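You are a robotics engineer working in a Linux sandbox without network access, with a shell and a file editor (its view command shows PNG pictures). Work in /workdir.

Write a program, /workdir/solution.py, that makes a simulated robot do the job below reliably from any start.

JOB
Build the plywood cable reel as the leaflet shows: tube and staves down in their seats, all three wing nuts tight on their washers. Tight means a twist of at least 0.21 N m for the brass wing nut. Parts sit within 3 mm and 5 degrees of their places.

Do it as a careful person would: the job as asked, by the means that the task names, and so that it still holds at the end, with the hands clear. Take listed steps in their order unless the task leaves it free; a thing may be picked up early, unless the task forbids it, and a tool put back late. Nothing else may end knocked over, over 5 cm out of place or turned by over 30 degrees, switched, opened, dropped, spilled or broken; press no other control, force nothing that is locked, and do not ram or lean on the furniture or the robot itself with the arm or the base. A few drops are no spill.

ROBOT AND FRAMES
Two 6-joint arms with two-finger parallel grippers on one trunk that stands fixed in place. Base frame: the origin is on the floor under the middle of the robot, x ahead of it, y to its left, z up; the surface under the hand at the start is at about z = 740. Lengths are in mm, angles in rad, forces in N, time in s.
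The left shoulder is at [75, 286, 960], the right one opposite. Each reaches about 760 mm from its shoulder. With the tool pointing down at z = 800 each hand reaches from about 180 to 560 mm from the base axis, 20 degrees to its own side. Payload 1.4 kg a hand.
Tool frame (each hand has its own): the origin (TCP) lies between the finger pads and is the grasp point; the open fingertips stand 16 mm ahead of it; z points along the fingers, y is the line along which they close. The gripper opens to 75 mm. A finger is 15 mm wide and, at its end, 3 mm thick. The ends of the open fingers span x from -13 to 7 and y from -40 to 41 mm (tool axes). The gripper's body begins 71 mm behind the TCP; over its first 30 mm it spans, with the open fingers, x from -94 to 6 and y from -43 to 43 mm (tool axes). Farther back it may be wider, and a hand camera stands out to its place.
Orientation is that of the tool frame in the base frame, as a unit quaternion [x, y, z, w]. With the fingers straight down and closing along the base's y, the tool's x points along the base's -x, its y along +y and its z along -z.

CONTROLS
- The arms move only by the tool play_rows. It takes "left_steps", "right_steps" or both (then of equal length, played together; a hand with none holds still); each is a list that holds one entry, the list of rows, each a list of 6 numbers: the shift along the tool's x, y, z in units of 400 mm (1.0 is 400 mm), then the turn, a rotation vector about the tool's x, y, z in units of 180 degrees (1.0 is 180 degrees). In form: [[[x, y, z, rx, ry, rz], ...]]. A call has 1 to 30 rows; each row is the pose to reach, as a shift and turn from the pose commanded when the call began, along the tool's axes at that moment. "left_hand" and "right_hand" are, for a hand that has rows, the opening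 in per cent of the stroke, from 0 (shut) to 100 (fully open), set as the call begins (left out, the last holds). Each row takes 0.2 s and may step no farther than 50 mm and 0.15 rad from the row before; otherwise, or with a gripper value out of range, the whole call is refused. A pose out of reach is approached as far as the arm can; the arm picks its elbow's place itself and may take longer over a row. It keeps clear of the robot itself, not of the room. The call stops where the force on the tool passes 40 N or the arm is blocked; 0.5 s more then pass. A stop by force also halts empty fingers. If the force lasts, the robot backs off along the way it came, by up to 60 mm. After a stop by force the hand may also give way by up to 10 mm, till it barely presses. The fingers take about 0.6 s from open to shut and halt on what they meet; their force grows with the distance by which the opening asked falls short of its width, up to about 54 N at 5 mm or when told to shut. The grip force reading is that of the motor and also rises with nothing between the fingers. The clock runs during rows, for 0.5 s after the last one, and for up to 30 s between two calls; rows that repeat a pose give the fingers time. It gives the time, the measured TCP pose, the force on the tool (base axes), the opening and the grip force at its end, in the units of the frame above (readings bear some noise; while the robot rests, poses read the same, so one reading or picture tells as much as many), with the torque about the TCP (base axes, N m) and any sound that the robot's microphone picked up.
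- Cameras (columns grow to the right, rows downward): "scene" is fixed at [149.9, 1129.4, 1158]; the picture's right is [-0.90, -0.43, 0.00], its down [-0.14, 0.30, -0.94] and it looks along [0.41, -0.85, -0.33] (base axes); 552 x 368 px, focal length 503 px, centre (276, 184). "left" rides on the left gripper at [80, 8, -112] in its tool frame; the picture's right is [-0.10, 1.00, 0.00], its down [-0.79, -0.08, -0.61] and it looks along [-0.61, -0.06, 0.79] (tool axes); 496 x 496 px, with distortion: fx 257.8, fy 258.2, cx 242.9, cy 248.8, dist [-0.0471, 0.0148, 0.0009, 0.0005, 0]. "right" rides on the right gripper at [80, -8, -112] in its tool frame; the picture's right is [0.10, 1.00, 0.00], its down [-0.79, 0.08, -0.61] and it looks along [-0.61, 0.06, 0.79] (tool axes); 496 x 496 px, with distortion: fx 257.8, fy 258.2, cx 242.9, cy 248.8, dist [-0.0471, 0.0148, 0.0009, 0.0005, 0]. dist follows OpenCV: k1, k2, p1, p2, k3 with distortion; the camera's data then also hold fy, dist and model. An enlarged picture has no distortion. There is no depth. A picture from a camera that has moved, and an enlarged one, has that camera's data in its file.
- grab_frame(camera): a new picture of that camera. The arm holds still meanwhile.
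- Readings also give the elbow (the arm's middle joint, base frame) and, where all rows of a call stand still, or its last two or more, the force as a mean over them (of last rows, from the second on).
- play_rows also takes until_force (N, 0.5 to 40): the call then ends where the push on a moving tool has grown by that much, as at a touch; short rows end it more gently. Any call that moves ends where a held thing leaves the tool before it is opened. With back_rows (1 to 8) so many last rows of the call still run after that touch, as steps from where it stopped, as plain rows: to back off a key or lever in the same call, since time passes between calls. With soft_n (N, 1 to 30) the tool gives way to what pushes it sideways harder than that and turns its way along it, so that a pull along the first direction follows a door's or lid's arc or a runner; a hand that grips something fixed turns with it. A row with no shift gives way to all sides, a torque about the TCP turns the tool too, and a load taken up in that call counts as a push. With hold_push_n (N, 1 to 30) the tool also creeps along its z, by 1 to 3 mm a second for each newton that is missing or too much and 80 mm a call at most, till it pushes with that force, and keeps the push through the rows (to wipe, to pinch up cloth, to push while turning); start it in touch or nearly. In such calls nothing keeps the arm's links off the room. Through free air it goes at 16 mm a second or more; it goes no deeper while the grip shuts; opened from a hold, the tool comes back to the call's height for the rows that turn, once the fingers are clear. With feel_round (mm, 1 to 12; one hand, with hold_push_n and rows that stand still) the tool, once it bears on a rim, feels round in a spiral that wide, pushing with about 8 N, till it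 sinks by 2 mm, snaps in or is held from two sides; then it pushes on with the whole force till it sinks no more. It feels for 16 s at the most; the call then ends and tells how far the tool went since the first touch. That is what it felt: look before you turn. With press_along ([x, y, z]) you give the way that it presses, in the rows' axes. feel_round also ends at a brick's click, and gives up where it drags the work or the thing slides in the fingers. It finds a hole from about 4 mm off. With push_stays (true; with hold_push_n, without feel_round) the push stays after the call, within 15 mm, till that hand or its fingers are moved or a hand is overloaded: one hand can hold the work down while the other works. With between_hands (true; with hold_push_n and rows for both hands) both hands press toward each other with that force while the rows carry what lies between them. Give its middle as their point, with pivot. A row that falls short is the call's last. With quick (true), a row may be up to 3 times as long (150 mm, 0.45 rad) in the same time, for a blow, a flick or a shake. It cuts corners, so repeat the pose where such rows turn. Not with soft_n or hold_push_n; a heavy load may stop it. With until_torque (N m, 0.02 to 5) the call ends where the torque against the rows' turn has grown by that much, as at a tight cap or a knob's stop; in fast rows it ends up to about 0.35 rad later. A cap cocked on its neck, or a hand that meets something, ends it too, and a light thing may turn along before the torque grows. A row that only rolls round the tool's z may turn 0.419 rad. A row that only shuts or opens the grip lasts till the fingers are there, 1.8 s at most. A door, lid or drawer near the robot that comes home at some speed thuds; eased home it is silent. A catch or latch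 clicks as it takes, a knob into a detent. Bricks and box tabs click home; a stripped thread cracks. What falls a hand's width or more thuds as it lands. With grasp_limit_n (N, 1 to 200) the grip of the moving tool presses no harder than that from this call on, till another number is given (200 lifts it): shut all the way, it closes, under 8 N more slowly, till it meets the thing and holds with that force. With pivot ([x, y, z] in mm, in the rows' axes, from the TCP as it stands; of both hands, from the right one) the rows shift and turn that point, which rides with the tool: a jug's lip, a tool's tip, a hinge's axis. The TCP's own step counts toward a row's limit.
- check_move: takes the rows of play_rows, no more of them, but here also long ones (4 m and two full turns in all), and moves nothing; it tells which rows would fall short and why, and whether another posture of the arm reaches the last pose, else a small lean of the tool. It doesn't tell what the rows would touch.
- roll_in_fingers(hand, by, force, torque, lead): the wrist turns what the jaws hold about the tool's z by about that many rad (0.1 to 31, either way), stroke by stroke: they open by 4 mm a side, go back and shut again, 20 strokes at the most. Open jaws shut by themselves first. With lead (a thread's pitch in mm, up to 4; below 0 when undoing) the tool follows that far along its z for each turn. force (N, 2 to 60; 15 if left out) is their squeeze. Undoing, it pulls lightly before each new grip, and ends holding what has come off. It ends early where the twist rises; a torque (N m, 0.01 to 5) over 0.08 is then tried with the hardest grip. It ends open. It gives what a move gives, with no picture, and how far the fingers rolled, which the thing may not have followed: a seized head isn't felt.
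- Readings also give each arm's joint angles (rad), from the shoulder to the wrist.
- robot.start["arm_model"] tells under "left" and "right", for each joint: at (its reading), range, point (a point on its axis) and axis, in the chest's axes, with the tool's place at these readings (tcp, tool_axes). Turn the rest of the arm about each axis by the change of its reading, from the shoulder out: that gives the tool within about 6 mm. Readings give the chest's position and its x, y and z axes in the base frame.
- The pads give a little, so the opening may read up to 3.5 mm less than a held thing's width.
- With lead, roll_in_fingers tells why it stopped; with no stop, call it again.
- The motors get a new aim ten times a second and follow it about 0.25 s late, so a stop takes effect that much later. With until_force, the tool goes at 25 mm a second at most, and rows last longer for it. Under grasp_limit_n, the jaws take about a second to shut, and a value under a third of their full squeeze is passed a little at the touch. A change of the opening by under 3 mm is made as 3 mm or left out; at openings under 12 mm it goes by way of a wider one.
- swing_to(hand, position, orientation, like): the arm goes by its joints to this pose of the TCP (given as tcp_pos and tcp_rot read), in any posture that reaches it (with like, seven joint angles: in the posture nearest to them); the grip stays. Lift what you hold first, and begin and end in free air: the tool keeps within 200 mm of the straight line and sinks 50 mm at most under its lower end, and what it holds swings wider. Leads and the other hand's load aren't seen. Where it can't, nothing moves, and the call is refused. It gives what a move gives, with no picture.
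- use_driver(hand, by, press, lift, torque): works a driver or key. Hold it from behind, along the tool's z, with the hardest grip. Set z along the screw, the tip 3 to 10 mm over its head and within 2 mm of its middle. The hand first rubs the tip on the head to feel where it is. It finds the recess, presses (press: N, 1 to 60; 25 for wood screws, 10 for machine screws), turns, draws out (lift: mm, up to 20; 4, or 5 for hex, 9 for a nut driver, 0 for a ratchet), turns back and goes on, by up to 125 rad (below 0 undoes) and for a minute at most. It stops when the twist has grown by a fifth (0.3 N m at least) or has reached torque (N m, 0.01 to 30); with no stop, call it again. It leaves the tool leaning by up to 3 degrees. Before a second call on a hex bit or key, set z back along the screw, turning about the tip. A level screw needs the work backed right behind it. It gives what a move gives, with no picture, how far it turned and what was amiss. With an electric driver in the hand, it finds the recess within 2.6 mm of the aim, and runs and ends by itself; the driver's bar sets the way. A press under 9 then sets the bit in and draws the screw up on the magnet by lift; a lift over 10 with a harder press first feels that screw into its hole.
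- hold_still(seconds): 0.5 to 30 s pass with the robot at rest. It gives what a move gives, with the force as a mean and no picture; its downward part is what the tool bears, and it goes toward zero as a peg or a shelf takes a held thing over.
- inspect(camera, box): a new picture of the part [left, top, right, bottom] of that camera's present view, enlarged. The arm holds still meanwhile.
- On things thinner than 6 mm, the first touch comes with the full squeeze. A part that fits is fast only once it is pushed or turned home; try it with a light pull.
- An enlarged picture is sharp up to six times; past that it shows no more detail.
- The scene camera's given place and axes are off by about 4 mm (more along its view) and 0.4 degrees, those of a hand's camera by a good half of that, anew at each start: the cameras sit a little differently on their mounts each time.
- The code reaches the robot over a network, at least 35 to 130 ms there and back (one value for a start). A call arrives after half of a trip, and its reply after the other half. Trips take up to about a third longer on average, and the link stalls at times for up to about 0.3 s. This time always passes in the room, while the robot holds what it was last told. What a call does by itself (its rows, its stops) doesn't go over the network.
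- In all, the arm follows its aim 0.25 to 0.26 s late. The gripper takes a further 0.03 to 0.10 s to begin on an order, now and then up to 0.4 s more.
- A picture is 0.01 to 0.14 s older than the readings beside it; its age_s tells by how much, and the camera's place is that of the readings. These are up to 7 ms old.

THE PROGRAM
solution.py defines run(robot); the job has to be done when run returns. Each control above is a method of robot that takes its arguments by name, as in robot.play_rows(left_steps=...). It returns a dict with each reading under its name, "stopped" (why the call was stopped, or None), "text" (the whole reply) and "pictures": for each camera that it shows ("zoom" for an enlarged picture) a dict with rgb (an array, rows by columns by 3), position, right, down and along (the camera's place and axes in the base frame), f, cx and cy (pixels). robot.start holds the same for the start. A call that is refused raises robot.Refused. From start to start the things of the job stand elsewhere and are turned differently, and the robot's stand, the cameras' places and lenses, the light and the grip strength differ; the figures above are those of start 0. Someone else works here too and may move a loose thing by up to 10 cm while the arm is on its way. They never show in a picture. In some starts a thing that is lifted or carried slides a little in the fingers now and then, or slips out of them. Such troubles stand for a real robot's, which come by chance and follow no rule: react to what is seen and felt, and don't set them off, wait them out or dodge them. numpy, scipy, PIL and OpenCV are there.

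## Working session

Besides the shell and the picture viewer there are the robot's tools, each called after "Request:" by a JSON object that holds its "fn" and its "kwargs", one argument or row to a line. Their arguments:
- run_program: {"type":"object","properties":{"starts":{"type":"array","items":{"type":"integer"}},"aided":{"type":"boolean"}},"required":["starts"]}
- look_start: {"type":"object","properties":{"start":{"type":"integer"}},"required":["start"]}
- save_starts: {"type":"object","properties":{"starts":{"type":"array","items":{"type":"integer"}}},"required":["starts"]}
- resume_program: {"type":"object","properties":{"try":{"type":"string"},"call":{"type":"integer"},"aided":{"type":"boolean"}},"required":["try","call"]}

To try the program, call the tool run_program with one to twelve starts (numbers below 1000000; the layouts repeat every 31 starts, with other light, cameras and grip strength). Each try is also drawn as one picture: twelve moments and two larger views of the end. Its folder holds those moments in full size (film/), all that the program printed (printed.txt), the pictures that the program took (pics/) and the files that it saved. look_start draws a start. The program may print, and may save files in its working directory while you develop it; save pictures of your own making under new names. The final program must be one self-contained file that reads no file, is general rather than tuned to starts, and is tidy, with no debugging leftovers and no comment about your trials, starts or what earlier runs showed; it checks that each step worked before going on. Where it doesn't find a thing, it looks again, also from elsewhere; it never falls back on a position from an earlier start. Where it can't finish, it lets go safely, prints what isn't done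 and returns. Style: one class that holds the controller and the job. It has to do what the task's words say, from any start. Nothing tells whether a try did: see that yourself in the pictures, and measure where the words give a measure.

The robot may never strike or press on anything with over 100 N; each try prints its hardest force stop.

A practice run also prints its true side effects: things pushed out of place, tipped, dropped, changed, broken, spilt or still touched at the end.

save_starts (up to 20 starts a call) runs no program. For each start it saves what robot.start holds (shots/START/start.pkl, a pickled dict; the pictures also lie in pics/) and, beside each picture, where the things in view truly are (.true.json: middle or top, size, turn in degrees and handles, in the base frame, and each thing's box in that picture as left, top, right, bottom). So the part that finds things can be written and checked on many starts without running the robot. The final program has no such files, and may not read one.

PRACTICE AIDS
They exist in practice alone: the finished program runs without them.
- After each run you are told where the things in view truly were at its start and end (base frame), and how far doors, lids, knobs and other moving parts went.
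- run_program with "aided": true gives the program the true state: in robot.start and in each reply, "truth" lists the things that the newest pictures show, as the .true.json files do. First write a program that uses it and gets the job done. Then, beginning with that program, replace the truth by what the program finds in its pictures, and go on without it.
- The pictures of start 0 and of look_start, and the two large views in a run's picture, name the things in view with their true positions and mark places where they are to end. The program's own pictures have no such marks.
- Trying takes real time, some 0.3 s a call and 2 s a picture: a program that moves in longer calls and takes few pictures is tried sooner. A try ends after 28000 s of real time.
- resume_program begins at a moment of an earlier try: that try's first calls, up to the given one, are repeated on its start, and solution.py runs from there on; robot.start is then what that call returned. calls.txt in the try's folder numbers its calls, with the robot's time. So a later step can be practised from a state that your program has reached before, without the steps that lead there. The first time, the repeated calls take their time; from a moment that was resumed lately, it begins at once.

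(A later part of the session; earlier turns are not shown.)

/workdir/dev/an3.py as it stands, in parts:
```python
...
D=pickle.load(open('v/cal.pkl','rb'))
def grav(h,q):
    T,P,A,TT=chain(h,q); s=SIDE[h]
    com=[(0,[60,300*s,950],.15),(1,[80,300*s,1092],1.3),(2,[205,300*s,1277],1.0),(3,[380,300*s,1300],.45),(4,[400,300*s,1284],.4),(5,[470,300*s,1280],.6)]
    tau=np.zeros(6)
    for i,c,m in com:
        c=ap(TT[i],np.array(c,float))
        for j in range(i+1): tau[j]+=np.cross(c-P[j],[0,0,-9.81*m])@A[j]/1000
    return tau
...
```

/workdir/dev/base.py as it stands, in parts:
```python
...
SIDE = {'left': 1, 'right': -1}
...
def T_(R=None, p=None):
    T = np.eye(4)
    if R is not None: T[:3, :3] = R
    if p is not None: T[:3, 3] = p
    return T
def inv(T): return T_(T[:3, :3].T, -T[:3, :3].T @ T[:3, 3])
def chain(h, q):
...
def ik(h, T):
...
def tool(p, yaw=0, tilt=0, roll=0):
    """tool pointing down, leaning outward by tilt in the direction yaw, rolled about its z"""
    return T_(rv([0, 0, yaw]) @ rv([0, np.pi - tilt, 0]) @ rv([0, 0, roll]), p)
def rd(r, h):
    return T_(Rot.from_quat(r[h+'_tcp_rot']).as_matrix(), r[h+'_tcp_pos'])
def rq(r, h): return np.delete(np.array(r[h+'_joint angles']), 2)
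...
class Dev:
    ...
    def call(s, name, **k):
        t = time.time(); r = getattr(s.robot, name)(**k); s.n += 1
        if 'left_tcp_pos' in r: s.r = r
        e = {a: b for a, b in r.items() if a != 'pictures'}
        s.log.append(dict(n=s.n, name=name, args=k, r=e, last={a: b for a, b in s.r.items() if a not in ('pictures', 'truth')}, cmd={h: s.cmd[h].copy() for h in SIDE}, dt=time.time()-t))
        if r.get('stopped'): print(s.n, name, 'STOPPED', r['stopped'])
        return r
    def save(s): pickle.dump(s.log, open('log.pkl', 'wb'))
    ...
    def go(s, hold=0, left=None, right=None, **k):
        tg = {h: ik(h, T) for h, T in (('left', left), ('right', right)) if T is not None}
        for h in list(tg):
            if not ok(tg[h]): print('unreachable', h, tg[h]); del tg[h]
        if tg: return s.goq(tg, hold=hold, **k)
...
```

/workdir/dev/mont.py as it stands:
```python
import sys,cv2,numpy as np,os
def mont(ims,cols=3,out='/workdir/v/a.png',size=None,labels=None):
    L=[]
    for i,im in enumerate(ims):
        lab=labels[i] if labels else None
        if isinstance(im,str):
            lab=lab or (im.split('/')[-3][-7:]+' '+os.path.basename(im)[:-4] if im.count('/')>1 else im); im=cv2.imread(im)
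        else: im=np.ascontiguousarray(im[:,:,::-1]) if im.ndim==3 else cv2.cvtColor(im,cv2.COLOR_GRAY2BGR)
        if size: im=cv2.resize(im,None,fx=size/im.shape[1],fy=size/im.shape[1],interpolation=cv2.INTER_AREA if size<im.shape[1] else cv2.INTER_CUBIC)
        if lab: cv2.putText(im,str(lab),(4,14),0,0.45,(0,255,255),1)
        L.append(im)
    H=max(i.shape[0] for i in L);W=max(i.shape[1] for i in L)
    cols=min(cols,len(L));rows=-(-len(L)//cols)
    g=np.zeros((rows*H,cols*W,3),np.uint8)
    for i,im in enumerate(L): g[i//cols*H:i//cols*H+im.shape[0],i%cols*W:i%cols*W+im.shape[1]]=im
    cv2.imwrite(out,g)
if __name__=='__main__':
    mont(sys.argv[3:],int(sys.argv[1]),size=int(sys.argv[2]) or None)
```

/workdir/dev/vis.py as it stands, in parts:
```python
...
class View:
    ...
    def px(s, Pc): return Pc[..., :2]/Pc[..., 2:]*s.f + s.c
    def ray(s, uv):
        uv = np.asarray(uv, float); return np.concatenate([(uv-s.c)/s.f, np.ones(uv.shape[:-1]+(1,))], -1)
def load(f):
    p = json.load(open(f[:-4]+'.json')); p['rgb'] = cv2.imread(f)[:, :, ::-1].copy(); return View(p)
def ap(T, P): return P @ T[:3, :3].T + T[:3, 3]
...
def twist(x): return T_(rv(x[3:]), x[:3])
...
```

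```bash
cd /workdir; cat > dev/an4.py <<'EOF'
import sys; sys.path.insert(0,'/workdir/dev')
from an3 import *
def screws(h,q,C):
    T,P,A,_=chain(h,q); Ci=inv(C)
    return T,P,A
def adj(T):
    R=T[:3,:3];p=T[:3,3];K=np.cross(np.eye(3),p)
    return np.block([[R,K@R],[np.zeros((3,3)),R]])
SIG={'off':[.03,.03,.03,.04,.04,.06],'cam':[1.5,1.5,1.5,.003,.003,.003],'W':[.4,.4,.2,1e-4,1e-4,.005],'flex':[.004]*6,'gain':[.01]*6,'back':[.002]*6,'gback':[.003]*6,'base':[6,6,6,.012,.015,.005],
 'l1':[1,1,1,.003,.003,.003],'l2':[1,1,1,.003,.003,.003],'l3':[1,1,1,.003,.003,.003],'l4':[1,1,1,.003,.003,.003],'l5':[1,1,1,.003,.003,.003],'sin':[.005]*6,'cos':[.005]*6,'tool':[2,2,2,.02,.02,.02]}
def fit(obs,h,terms,show=False):
    X0=T_(Rot.from_matrix(np.array([(inv(o['Tr'])@o['Cr'])[:3,:3] for o in obs])).mean().as_matrix(),np.mean([(inv(o['Tr'])@o['Cr'])[:3,3] for o in obs],0))
    for o in obs:
        o['qq']=ik(h,o['Cr']@inv(X0)); o['tau']=grav(h,o['qq'])
        C=np.linalg.inv(o['H'])*3+np.diag([.15**2]*3+[.0005**2]*3); o['Lw']=np.linalg.cholesky(np.linalg.inv(C)).T
    S=np.concatenate([SIG[t] for t in terms]); x=np.zeros(len(S)); z=np.zeros(6); w=np.ones(len(obs))
    for it in range(8):
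        p={t:(x*S)[6*i:6*i+6] for i,t in enumerate(terms)}; g=lambda k:p.get(k,z); Js=[];Es=[]
        for o in obs:
            F={'off':np.ones(6),'flex':o['tau'],'gain':o['qq']-[0,0,1.8,1,1.57,0],'back':np.tanh((o['qc']-o['q'])/.003),'gback':np.tanh(o['tau']/.05),'sin':np.sin(2*o['qq']),'cos':np.cos(2*o['qq'])}
            q=o['qq']+sum(g(k)*f for k,f in F.items()); B=T_(p=[60,300*SIDE[h],960]); BB=B@twist(g('base'))@inv(B)
            T,P,A,TT=chain(h,q); Lk=np.eye(4); fr={}
            for i in range(5):
                fr[f'l{i+1}']=T_(TT[i][:3,:3],P[i+1]); Lk=Lk@fr[f'l{i+1}']@twist(g(f'l{i+1}'))@inv(fr[f'l{i+1}'])
            C=BB@Lk@T@twist(g('tool'))@X0@twist(g('cam')); W=o['W']@twist(g('W'))
            E=inv(W)@C@o['T']; e=np.r_[E[:3,3],Rot.from_matrix(E[:3,:3]).as_rotvec()]
            Aw=adj(inv(W)); Sc=Aw@np.r_[np.cross(P,A).T,A.T]
            blk={k:Sc*f for k,f in F.items()}; blk.update(base=Aw@adj(B),cam=Aw@adj(C),W=-np.eye(6),tool=Aw@adj(T)); blk.update({k:Aw@adj(f) for k,f in fr.items()})
            Js.append(np.hstack([blk[t] for t in terms])*S); Es.append(e)
        Jw=[o['Lw']@J for o,J in zip(obs,Js)]; Ew=[o['Lw']@e for o,e in zip(obs,Es)]
        if it>2: w=np.array([1/(1+(e@e)/30) for e in Ew])
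        H=np.eye(len(x))+sum(a*J.T@J for a,J in zip(w,Jw)); x=x-np.linalg.solve(H,x+sum(a*J.T@e for a,J,e in zip(w,Jw,Ew)))
    Hi=np.linalg.inv(H); loo=np.array([np.linalg.solve(o['Lw'],np.linalg.solve(np.eye(6)-a*J@Hi@J.T,e)) for o,a,J,e in zip(obs,w,Jw,Ew)])
    ev=(x@x+sum(30*np.log1p(e@e/30) for e in Ew)+np.linalg.slogdet(H)[1])/2
    if show: print(h,' '.join(t+str(((x*S)[6*i:6*i+6]*([1,1,1,1e3,1e3,1e3] if t in('cam','W','base','tool') or t[0]=='l' else 1e3)).round(1)) for i,t in enumerate(terms) if t in show))
    return ev,np.median(np.linalg.norm(loo[:,:3],axis=1)),np.median(np.linalg.norm(loo[:,3:],axis=1))*57.3
np.set_printoptions(precision=1)
b=['off','cam','W']; LL=['l1','l2','l3','l4','l5']
sets=[b,b+['base'],b+['base','back'],b+['base','back','flex'],b+['base','back','flex','gain'],b+['base','back','flex','gback'],b+['base','back','flex']+LL,b+['base','back','flex','gain']+LL,b+['base','back','flex','gain','sin','cos'],b+['base','back','flex','gain','tool'],b+['base','back','flex','gain','gback','sin','cos']+LL]
data=[([o for o in D[s] if o['h']==h and o['qual']>.7],h) for s in D for h in SIDE]
for t in sets:
    r=np.array([fit(o,h,t) for o,h in data]); print('+'.join(t[3:]),'ev %.0f'%r[:,0].sum(),'loo mm',r[:,1],'deg %.2f'%r[:,2].mean())
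for o,h in data: fit(o,h,sets[4],['off','base','back','flex','gain'])
EOF
python3 dev/an4.py
```

```text
 ev 3648 loo mm [3.2 2.9 1.8 4.2 3.1 5.  3.7 4.2] deg 0.51
base ev 2172 loo mm [2.3 2.2 0.9 2.8 1.8 2.4 1.6 2.7] deg 0.33
base+back ev 1754 loo mm [2.3 1.7 1.3 2.9 1.1 1.8 1.3 2. ] deg 0.32
base+back+flex ev 1474 loo mm [1.3 1.4 1.7 2.  1.3 2.5 1.4 2.8] deg 0.30
base+back+flex+gain ev 1272 loo mm [1.1 1.3 1.6 2.  1.1 1.7 1.  3.3] deg 0.25
base+back+flex+gback ev 1231 loo mm [0.9 1.3 1.3 2.1 1.2 1.8 1.2 1.9] deg 0.22
base+back+flex+l1+l2+l3+l4+l5 ev 1283 loo mm [1.8 1.6 1.7 1.6 1.4 2.  1.4 1.9] deg 0.25
base+back+flex+gain+l1+l2+l3+l4+l5 ev 1204 loo mm [1.3 1.4 1.8 1.2 1.4 2.3 1.2 2.4] deg 0.24
base+back+flex+gain+sin+cos ev 1112 loo mm [1.2 1.1 1.6 2.7 1.6 2.  1.7 1.3] deg 0.22
base+back+flex+gain+tool ev 1301 loo mm [1.1 1.3 1.6 2.1 1.1 1.7 0.9 3.2] deg 0.26
base+back+flex+gain+gback+sin+cos+l1+l2+l3+l4+l5 ev 1093 loo mm [1.2 1.5 1.9 2.6 1.5 1.6 2.1 1.4] deg 0.23
left off[ -6.9  32.5 -12.1  15.6 -11.2 -31.4] base[  5.4  -3.1   3.3   0.3 -15.5   0.2] back[-2.  -3.  -2.5 -1.  -0.4 -2.2] flex[ 0.  -4.7  3.7  2.7 -0.4  0.1] gain[ -0.6  44.1  -4.7 -11.6  -5.1  -0.9]
right off[-11.8  17.5 -51.6  59.1 -50.2   3.8] base[ 13.1  -0.3  -1.7  -4.3 -17.4  -0.3] back[-2.9 -0.8  0.5 -0.  -0.4  0.3] flex[ 0.  -1.6  8.5 -0.4  4.4  0.2] gain[-2.8 16.6 -5.5 -2.7 -6.1  1. ]
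left off[ -3.6   0.5   0.5  16.4  17.8 -46. ] base[  7.1  -5.6   2.5  -2.4 -12.2   0.1] back[-1.   0.3  0.3  0.2 -0.8 -0.1] flex[ 0.   0.4  1.4  5.9  1.8 -0. ] gain[-4.6  0.9 -2.4 -1.9 -5.4 -0.4]
right off[ 10.1  10.5 -11.   -0.3  13.1 -35.2] base[  3.5   3.9   2.   -4.9 -28.6   0.3] back[-0.3  1.7 -1.  -1.3 -0.3 -2. ] flex[ 0.   1.   3.4 -8.4 -3.5  0.3] gain[ -5.4 -13.6 -11.5  -7.   -5.7  -2.3]
left off[   8.2   18.7  -31.5    8.4    1.7 -124.9] base[  6.2  -2.1   4.8  -0.1 -19.6  -0.2] back[-2.2 -0.2 -0.5 -1.   0.1 -0.2] flex[ 0.  -1.2  8.3  4.7  1.4 -0.2] gain[ -3.1   7.6  -7.1   3.9 -10.5  -0.3]
right off[ -2.    8.5 -20.7  70.4   5.3  -8.5] base[ 15.    6.1   1.5  -0.7 -17.7  -0.1] back[-0.6 -2.1 -1.7 -1.8  0.1 -0.5] flex[ 0.  -1.2  5.8  6.9 -4.5  0.3] gain[ 3.2 22.7 -5.6 -8.5 -9.5  2.9]
left off[ -5.7   0.3 -34.2  48.7 -10.9  28.8] base[11.1  0.7 -0.4 -0.6 -9.7  0.2] back[-1.7  0.3  1.6  1.  -0.3 -3.2] flex[ 0.  -0.1  6.7  3.6  7.3 -0.3] gain[-1.8  4.2 -5.9 -2.7 -2.9  4.2]
right off[  2.8  30.3 -62.3  96.2  -4.2  51.6] base[ 20.7  -1.   -1.5 -10.7 -15.5   0.1] back[-2.  -1.7 -0.7 -2.1  3.7 -0.4] flex[ 0.  -3.  10.1  4.  -7.8  0.3] gain[ -2.   33.8   2.5   9.9 -19.1  -4.7]
```

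```bash
cd /workdir; cat > dev/e3.py <<'EOF'
def run(robot):
    d = Dev(robot); X = {}
    for h in SIDE:
        p = robot.start['pictures'][h]
        X[h] = inv(rd(robot.start, h)) @ T_(np.array([p['right'], p['down'], p['along']]).T, p['position'])
    sc = robot.start['pictures']['scene']; S = T_(np.array([sc['right'], sc['down'], sc['along']]).T, sc['position'])
    def zoom(cam, p, r):
        C, f, c = (S, sc['f'], [276, 184]) if cam == 'scene' else (rd(d.r, cam) @ X[cam], 258, [243, 249])
        pc = (inv(C) @ np.r_[p, 1])[:3]; u = pc[:2]/pc[2]*f + c; r = r/pc[2]*f
        d.call('inspect', camera=cam, box=[int(x) for x in np.clip([u[0]-r, u[1]-r, u[0]+r, u[1]+r], 0, [552, 368, 552, 368] if cam == 'scene' else 496)])
    P = np.array([440, -60, 830.])
    a = np.arctan2(P[1]-S[1, 3], P[0]-S[0, 3]) - np.pi/2
    d.go(left=tool([300, 300, 990]), right=tool(P+[0, 0, 100], a))
    d.go(right=tool(P, a), hold=1)
    zoom('scene', P+[0, 0, 110], 130); zoom('scene', P+[0, 0, 25], 50)
    d.go(right=tool(P+[0, 0, 100], a)); d.go(right=tool(P+[0, 0, 100], a+np.pi/2)); d.go(right=tool(P, a+np.pi/2), hold=1)
    zoom('scene', P+[0, 0, 110], 130); zoom('scene', P+[0, 0, 25], 50)
    d.go(right=tool(P, a+np.pi/2), hold=3, right_hand=0)
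    zoom('scene', P+[0, 0, 25], 50)
    d.go(right=tool([300, -200, 980]), right_hand=100)
    n = np.array([324, 83, 745.])
    for yaw in (-106, -16, 50):
        T = tool(n+[0, 0, 200], np.radians(yaw)); d.go(left=T)
        T = tool(n+[0, 0, 40], np.radians(yaw)); T[:3, 3] += T[:3, 0]*-35; d.go(left=T, hold=1)
        zoom('left', n, 30)
    d.go(left=tool([300, 300, 990]))
    d.save()
EOF
cat dev/base.py dev/e3.py > solution.py
```

```text
(no output)
```

Request:
{"fn": "run_program", "kwargs": {
  "starts": [4],
  "aided": true
}}

```text
start 4: the program ran to its end; ended at 27 s after 20 calls; force stops 0; side effects: none; picture: runs/007_start4/film.png
truly, at the start (base frame, mm): bottom flange with tie rods middle [521.0, 208.0, 820.0], turned -92.0 degrees; arbor tube middle [722.0, 321.0, 808.0], turned 149.0 degrees; drum stave middle [353.0, -242.0, 803.0], turned -174.0 degrees; drum stave middle [465.0, -264.0, 803.0], turned 21.0 degrees; drum stave middle [656.0, -222.0, 803.0], turned -33.0 degrees; top flange middle [556.0, 589.0, 768.0], turned 37.0 degrees; hub plate middle [613.0, -52.0, 748.0], turned -97.0 degrees; wide washer middle [482.0, 28.0, 757.0], turned -86.0 degrees; wide washer middle [485.0, -16.0, 757.0], turned -86.0 degrees; brass wing nut middle [324.0, 83.0, 745.0], turned -106.0 degrees; brass wing nut middle [566.0, -199.0, 745.0], turned -100.0 degrees; brass wing nut middle [337.0, -20.0, 745.0], turned -125.0 degrees; hardware board middle [450.0, -19.0, 748.0], turned -86.0 degrees
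truly, at the end (base frame, mm): bottom flange with tie rods middle [521.0, 208.0, 820.0], turned -92.0 degrees; arbor tube middle [722.0, 321.0, 808.0], turned 149.0 degrees; drum stave middle [353.0, -242.0, 803.0], turned -174.0 degrees; drum stave middle [465.0, -264.0, 803.0], turned 21.0 degrees; drum stave middle [656.0, -222.0, 803.0], turned -33.0 degrees; top flange middle [556.0, 589.0, 768.0], turned 37.0 degrees; hub plate middle [613.0, -52.0, 748.0], turned -97.0 degrees; wide washer middle [482.0, 28.0, 757.0], turned -86.0 degrees; wide washer middle [485.0, -16.0, 757.0], turned -86.0 degrees; brass wing nut middle [324.0, 83.0, 745.0], turned -106.0 degrees; brass wing nut middle [566.0, -199.0, 745.0], turned -100.0 degrees; brass wing nut middle [337.0, -20.0, 745.0], turned -125.0 degrees; hardware board middle [450.0, -19.0, 748.0], turned -86.0 degrees; flange rest middle [579.0, 558.0, 752.0], turned -76.0 degrees
unreachable right [0.494 0.941 0.651 1.55  1.571 0.783]
unreachable right [0.494 0.941 0.651 1.55  1.571 0.783]
unreachable right [ 0.623  0.98   0.578  1.584  1.571 -0.659]
```

```bash
cd /workdir; python3 dev/mont.py 3 0 $(ls runs/007_start4/pics/*.png | grep -v 000_)
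```

```text
(no output)
```

View /workdir/v/a.png

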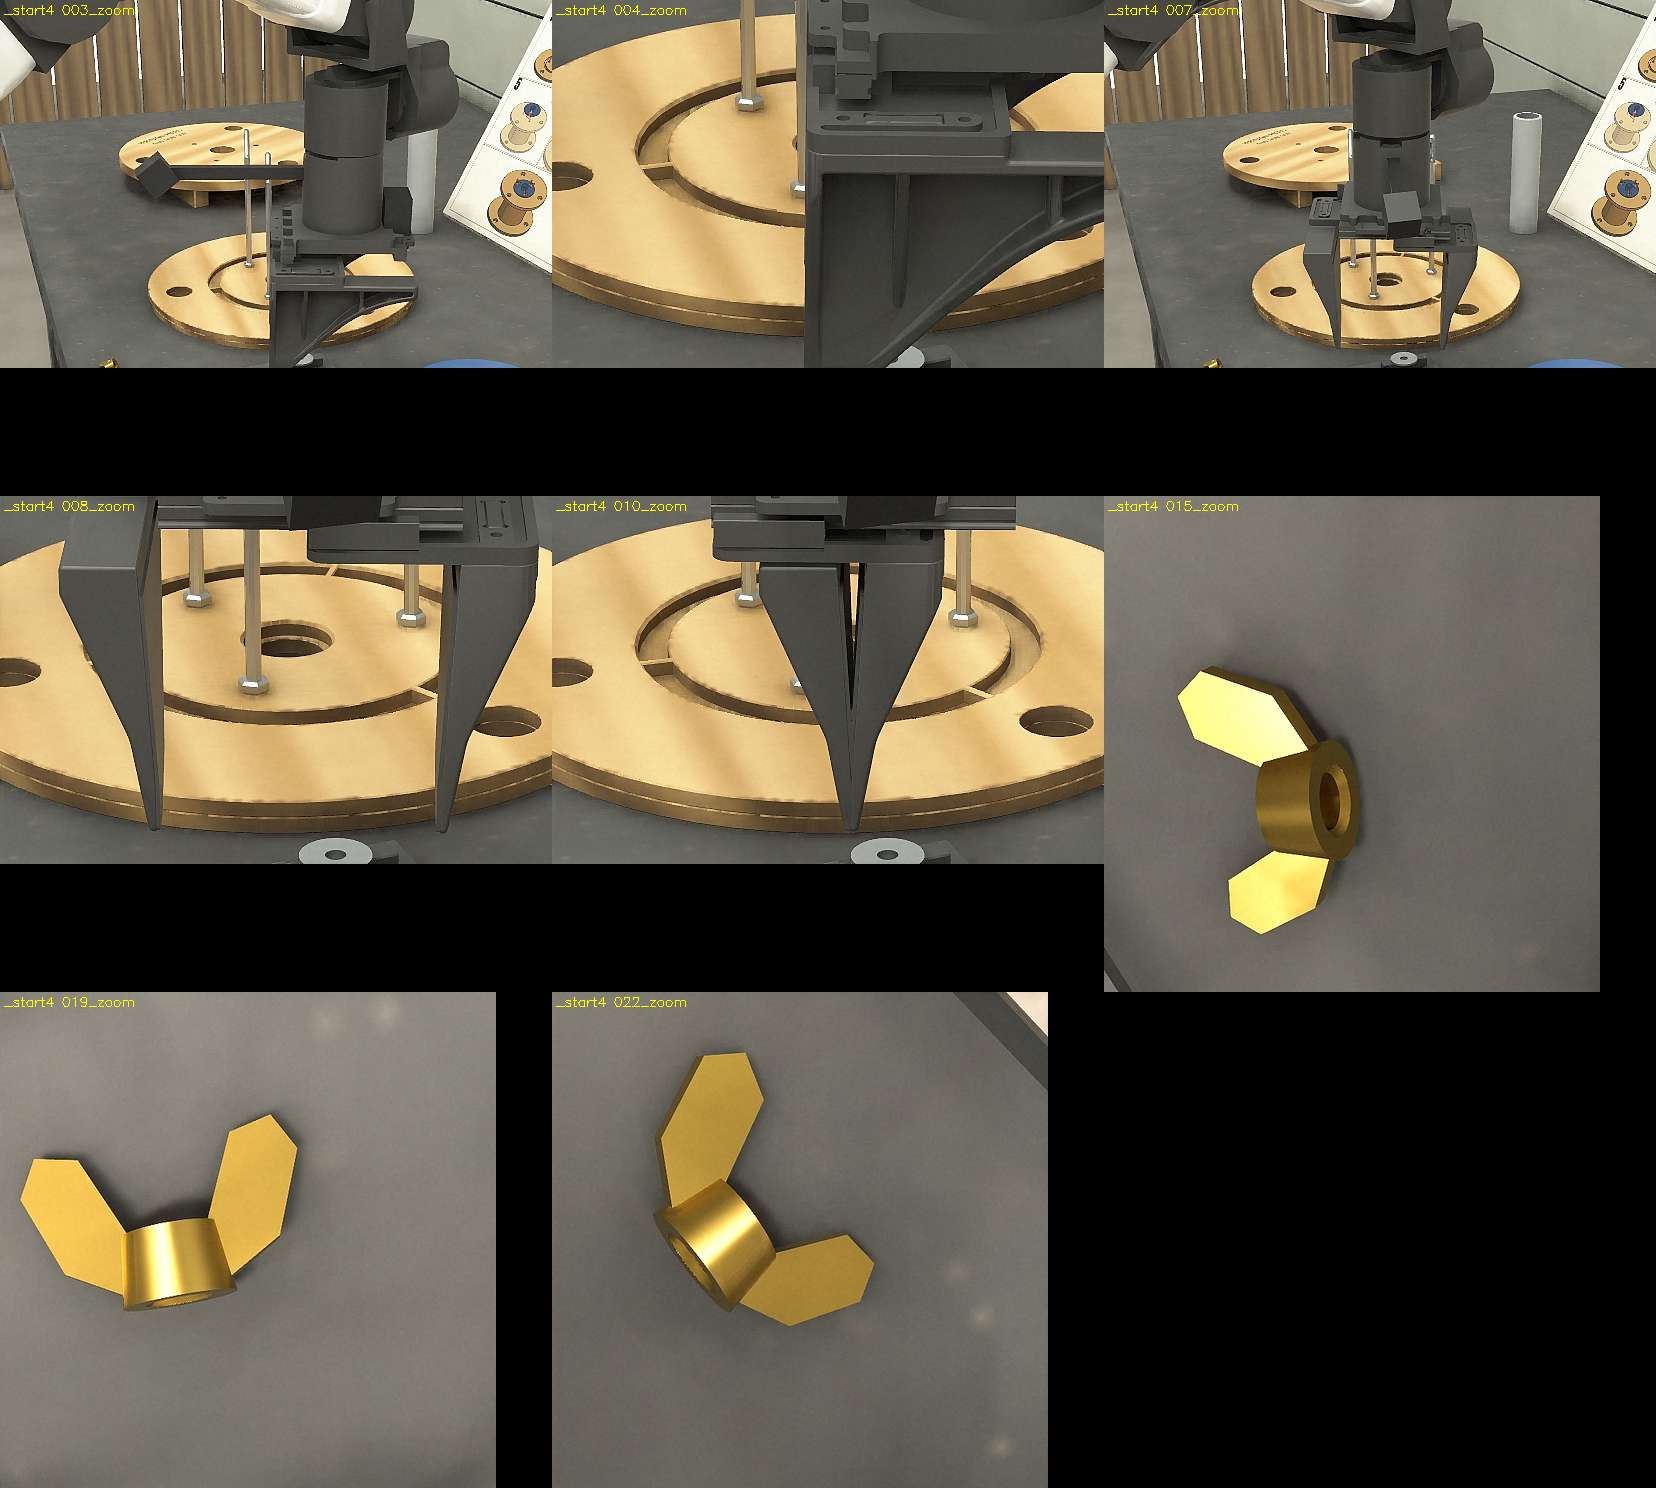

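```bash
cd /workdir
cat > dev/an5.py <<'EOF'
import sys; sys.path.insert(0,'/workdir/dev')
from an3 import *
import glob
np.set_printoptions(precision=1)
for s in (2,6,8,20):
  L=pickle.load(open(f'runs/006_start{s}/log.pkl','rb'))
  for h in SIDE:
    rows=[];pq=None
    for e in L:
        if e['name']!='play_rows': continue
        q=rq(e['r'],h); qc=ik(h,e['cmd'][h])
        if pq is not None: rows.append((q-pq,(qc-q)*1000,grav(h,q)))
        pq=q
    d,e,t=[np.array(x) for x in zip(*rows)]; o=[]
    for j in range(6):
        m=abs(d[:,j])>.03; A=np.c_[np.ones(m.sum()),np.sign(d[m,j])]
        if j in(1,2,3): A=np.c_[A,t[m,j],abs(t[m,j])*np.sign(d[m,j])]
        x=np.linalg.lstsq(A,e[m,j],rcond=None)[0]; o.append(f'{x} s{np.std(A@x-e[m,j]):.1f}')
    print(s,h[0],' | '.join(o))
print(t.min(0),t.max(0))
EOF
python3 dev/an5.py
cat > dev/g2.py <<'EOF'
import sys; sys.path.insert(0,'/workdir/dev')
from vis import *
from scipy.optimize import least_squares
fs=sorted(glob.glob('runs/007_start4/pics/0[12]*zoom.png'))[1:]; V=[load(f) for f in fs]
# wing face corners: outer root, elbow, widest, top, inner shoulder, inner root
U=[np.array([[1308,748],[1273,696],[1200,671],[1178,697],[1195,739],[1261,767],[1329,860],[1315,908],[1261,934],[1231,917],[1229,880],[1277,851]])-[1104,496],
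   np.array([[231,1275],[280,1235],[297,1148],[270,1114],[229,1132],[208,1218],[123,1294],[65,1274],[21,1199],[34,1159],[78,1161],[126,1232]])-[0,992],
   np.array([[740,1302],[790,1326],[860,1302],[874,1264],[848,1235],[775,1252],[672,1206],[661,1138],[704,1056],[745,1052],[763,1100],[726,1182]])-[552,992]]
def res(x):
    p=x[:12].reshape(6,2).copy(); p[2]=[16.5,p[2,1]]; P=np.r_[np.c_[p[:,0],np.zeros(6),p[:,1]],np.c_[-p[:,0],np.zeros(6),p[:,1]]]
    return np.concatenate([(v.px(ap(twist(x[12+6*i:18+6*i]),P))-u).ravel() for i,(v,u) in enumerate(zip(V,U))]+[[(p[3,1]-18)*10]])
p0=np.array([[6.5,1],[12,5],[16.5,15],[14,18],[9,17],[5,8]]); x0=[p0.ravel()]
for v,u in zip(V,U):
    P=np.r_[np.c_[p0[:,0],np.zeros(6),p0[:,1]],np.c_[-p0[:,0],np.zeros(6),p0[:,1]]].astype(float)
    _,r,t=cv2.solvePnP(P,u.astype(float),np.array([[v.f,0,v.c[0]],[0,v.f,v.c[1]],[0,0,1]]),None,flags=cv2.SOLVEPNP_IPPE); x0.append(np.r_[t.ravel(),r.ravel()])
s=least_squares(res,np.concatenate(x0)); print(s.x[:12].reshape(6,2),abs(s.fun).max())
for i,v in enumerate(V):
    T=twist(s.x[12+6*i:18+6*i]); W=v.T@T; print(W[:3,3],W[:3,2],W[:3,1],np.linalg.norm(T[:3,3]),v.f)
    if i==1:
        for uv in ([123,1307],[237,1288],[125,1234],[216,1220]):
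            r=v.ray(np.array(uv)-[0,992]); Ti=inv(T); d=Ti[:3,:3]@r; y=-1.25*np.sign(Ti[1,3]); print(Ti[:3,3]+d*((y-Ti[1,3])/d[1]))
EOF
python3 dev/g2.py
```

```text
2 l [2.1 3.7] s3.5 | [ 3.6  1.7 -1.1  2.3] s2.2 | [-14.3  -2.1   1.9   2.9] s2.6 | [ 0.6 10.3 -3.   6.5] s4.1 | [-0.8 13.4] s4.1 | [ 1.  14.1] s3.0
2 r [-1.1  6.8] s3.0 | [ 1.4  6.2 -0.6  1.9] s2.9 | [  1.9 -15.7  -1.2   6.1] s3.1 | [ 3.3  3.2 -1.8 12.5] s4.6 | [-2.1 15.3] s2.7 | [-0.1 11.9] s3.2
6 l [222.5  -1.3] s205.4 | [ 20.9 106.8  -4.4 -42.8] s115.3 | [  40.6 -246.   -31.9   56.7] s155.9 | [ 92.5 -87.9 -27.3 173.2] s77.2 | [258.3  37.4] s164.5 | [-31.3  56.3] s130.6
6 r [166.9  72.2] s97.0 | [-57.4  32.7  -6.1   8.4] s78.5 | [-622.2   66.5  119.9   -0.3] s171.4 | [ -15.1   21.5 -240.   -40.4] s99.3 | [106.7  80. ] s102.3 | [-41.4  14.8] s48.2
8 l [0.6 3. ] s2.6 | [-5.1 -0.6  1.3  2.2] s5.0 | [-18.4  23.5   3.   -1.7] s5.1 | [ 2.7 10.3 -8.5  1. ] s3.6 | [-0.7 13.3] s2.2 | [ 1.3 13.6] s4.4
8 r [0.8 6.4] s6.5 | [-0.3 -2.7 -0.5  3.3] s5.8 | [20.9  1.7 -4.5  2.4] s3.5 | [-8.3 16.6 12.6 -5.2] s9.2 | [-2.2 15.6] s4.3 | [ 3.1 16.2] s12.6
20 l [-0.9  7.1] s4.2 | [ 3.3  2.7 -0.8  2.4] s5.0 | [-35.4  18.5   6.9  -1. ] s7.5 | [ 29.7 -18.3 -34.9  32.8] s6.7 | [-2.6 15.2] s4.3 | [-1.8 13.2] s3.6
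20 r [-5.   3.3] s12.1 | [-2.9 -1.2 -0.1  3.2] s2.8 | [-31.4  22.1   5.6  -1.3] s4.2 | [ 5.1  2.  -6.7 18. ] s5.2 | [-6.1 11.9] s11.3 | [-3.5  9.8] s6.4
[ 0.  -1.9  4.8  0.1 -0.1 -0. ] [0.  8.  6.  1.2 0.3 0. ]
[[ 6.735  1.769]
 [13.044  5.115]
 [14.69  14.029]
 [13.99  18.   ]
 [ 8.986 16.978]
 [ 4.999  8.533]] 2.7497546218515936
[321.523  78.889 749.786] [-0.916  0.184 -0.357] [ 0.337 -0.129 -0.933] 159.8441813302248 1219.5
[325.33   73.738 752.048] [-0.942  0.192 -0.275] [ 0.266 -0.073 -0.961] 160.52305298533958 1243.5
[-7.124  1.25   0.292]
[7.036 1.25  0.166]
[-5.232  1.25   8.349]
[5.827 1.25  8.071]
[332.157  72.75  755.849] [-0.914  0.173 -0.368] [ 0.347 -0.139 -0.927] 155.72653166833356 1248.7
```

```bash
cd /workdir; cat > dev/an6.py <<'EOF'
import sys; sys.path.insert(0,'/workdir/dev')
from base import *
np.set_printoptions(precision=1)
for s,hs in ((6,['left']),(20,['right'])):
  L=pickle.load(open(f'runs/006_start{s}/log.pkl','rb'))
  for e in L:
    if e['name']!='play_rows': continue
    for h in hs:
        D=rd(e['r'],h)@inv(e['cmd'][h])
        print(s,e['n'],h,len(e['args'][h+'_steps'][0]),rd(e['r'],h)[:3,3]-e['cmd'][h][:3,3],np.degrees(Rot.from_matrix(D[:3,:3]).as_rotvec()),[l for l in e['r']['text'].split('\n') if not l.startswith(('left_','right_','chest','t:')) and 'allow a turn' not in l])
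EOF
python3 dev/an6.py
```

```text
6 1 left 4 [ 5.2 -1.3 -0.3] [ 0.5 -0.5  0.9] []
6 2 left 11 [-1.6  1.6  1.7] [ 0.8 -0.1 -0.5] []
6 5 left 8 [-1.7  0.4 -2.7] [0.6 0.9 0.2] []
6 8 left 14 [ 0.   0.7 -0.5] [ 0.3  0.8 -0.4] []
6 11 left 20 [  4.9 -30.4  -6.8] [-27.2   3.5  20.3] ["left hand out of reach, approached as far as the arm can: row 15 (row 15: the arm would meet the robot's body; short by 8.0 mm and 0.14 rad)"]
6 14 left 16 [-25.1   5.7 -52.2] [-24.7   3.6  19.8] []
6 17 left 17 [ -2.3   7.4 -15.9] [-26.1   3.2  19.8] []
6 20 left 18 [-15.2  23.1 -39.9] [-24.4   2.6  19. ] []
6 23 left 22 [  3.4  41.7 -26.6] [-25.1   4.   19.2] []
6 26 left 26 [-39.6  33.8 -69.5] [-23.7   2.7  18.5] []
6 29 left 20 [-19.6  37.5 -52.9] [-26.2   3.9  20.4] []
6 32 left 12 [ -4.   50.9 -29.9] [-23.8   3.1  18.6] ['right hand out of reach, approached as far as the arm can: row 10 (row 10: joint 4 at its end (1 is at the shoulder); short by 9.0 mm and 0.052 rad)']
6 35 left 23 [12.7 -1.5  0.9] [-25.9   3.2  20.5] []
6 38 left 25 [ -2.1  33.8 -46.1] [-16.8   3.9   8.9] ['left hand out of reach, approached as far as the arm can: row 22 (row 22: joint 4 at its end (1 is at the shoulder); short by 11.0 mm and 0.105 rad)']
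6 41 left 14 [-31.6  39.4 -97.8] [-18.8   4.3   9.6] []
6 44 left 10 [ 16.7 -12.5 -71.3] [-11.7   7.   -9.5] ["left hand out of reach, approached as far as the arm can: row 6 (row 6: the arm would meet the robot's body; short by 22.0 mm and 0.087 rad)"]
6 47 left 15 [  0.  -32.2 -78.8] [-11.7   8.2  -8.9] []
20 1 right 3 [-4.2  3.9  1.3] [-0.2  1.5 -1.3] []
20 2 right 16 [ 1.   0.3 -4.3] [-0.6  1.7 -0.5] []
20 5 right 21 [ 4.6  1.3 -6.8] [-0.1  0.7  0.3] []
20 8 right 10 [ 0.1  0.7 -2.9] [-0.3  1.4 -0.3] []
20 11 right 14 [-3.8  1.3  1.9] [ 0.8 -0.6  0.6] []
20 14 right 14 [-0.6 -1.1 -1.7] [ 0.   1.2 -0.6] []
20 17 right 18 [-5.2 -0.9 -1. ] [-0.9  0.1  0.3] []
20 20 right 8 [ 5.7 -1.4  0.9] [-0.2 -1.2  0.3] []
20 23 right 13 [-1.  -2.2  7.7] [ 0.9  0.2 -0.3] []
20 26 right 20 [ 3.5 -1.1 -2.6] [-1.3 -0.5  0.8] []
20 29 right 17 [ -4.   6. -10.] [1.6 2.6 0.4] []
20 32 right 13 [-5.2 -2.1 -3.6] [-0.8  0.8 -0.7] []
20 35 right 17 [ 1.2  1.1 -8.1] [ 0.1  1.4 -0.5] []
20 38 right 8 [-1.6  0.1  6. ] [-0.9 -0.5  0.1] []
20 41 right 15 [ 2.1  1.5 -4.6] [-0.5  1.5 -0.5] []
20 44 right 12 [3.8 2.6 8.8] [-0.  -1.8  1.2] []
20 47 right 10 [-3.6  0.1 -9.6] [-2.4 -0.3  0.4] []
```

```bash
cd /workdir; df -h . | tail -1; python3 - <<'EOF'
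import sys; sys.path.insert(0,'/workdir/dev')
from base import *
np.set_printoptions(precision=4)
for h in SIDE:
    X=[]
    for s in range(31):
        st=pickle.load(open(f'/workdir/shots/{s}/start.pkl','rb')); p=st['pictures'][h]
        x=inv(rd(st,h))@T_(np.array([p['right'],p['down'],p['along']]).T,p['position']); X.append(np.r_[x[:3,3],x[:3,2],x[:3,0],p['f'],p['cx'],p['cy'],p['dist'][0],st['chest position'][2]])
    X=np.array(X); print(h,X.mean(0),'\n',X.std(0))
import cv2
from mont import mont
mont([pickle.load(open(f'/workdir/shots/{s}/start.pkl','rb'))['pictures']['scene']['rgb'] for s in range(12,31)],4,size=414,labels=[str(s) for s in range(12,31)])
EOF
```

```text
/dev/vda        252G  1.6G   80G   2% /
left [  79.4731    7.7239 -112.3814   -0.6093   -0.0598    0.7907   -0.0973    0.9952    0.0002  257.8     242.9     248.8      -0.0471  960.0323] 
 [0.5839 0.5653 0.1546 0.0011 0.0012 0.0009 0.0012 0.0001 0.0011 0.     0.     0.     0.     0.0929]
right [  79.4327   -7.8225 -112.3297   -0.6095    0.06      0.7905    0.0977    0.9952   -0.0002  257.8     242.9     248.8      -0.0471  960.0323] 
 [0.6233 0.6604 0.142  0.0011 0.0013 0.0008 0.0013 0.0001 0.0011 0.     0.     0.     0.     0.0929]
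```

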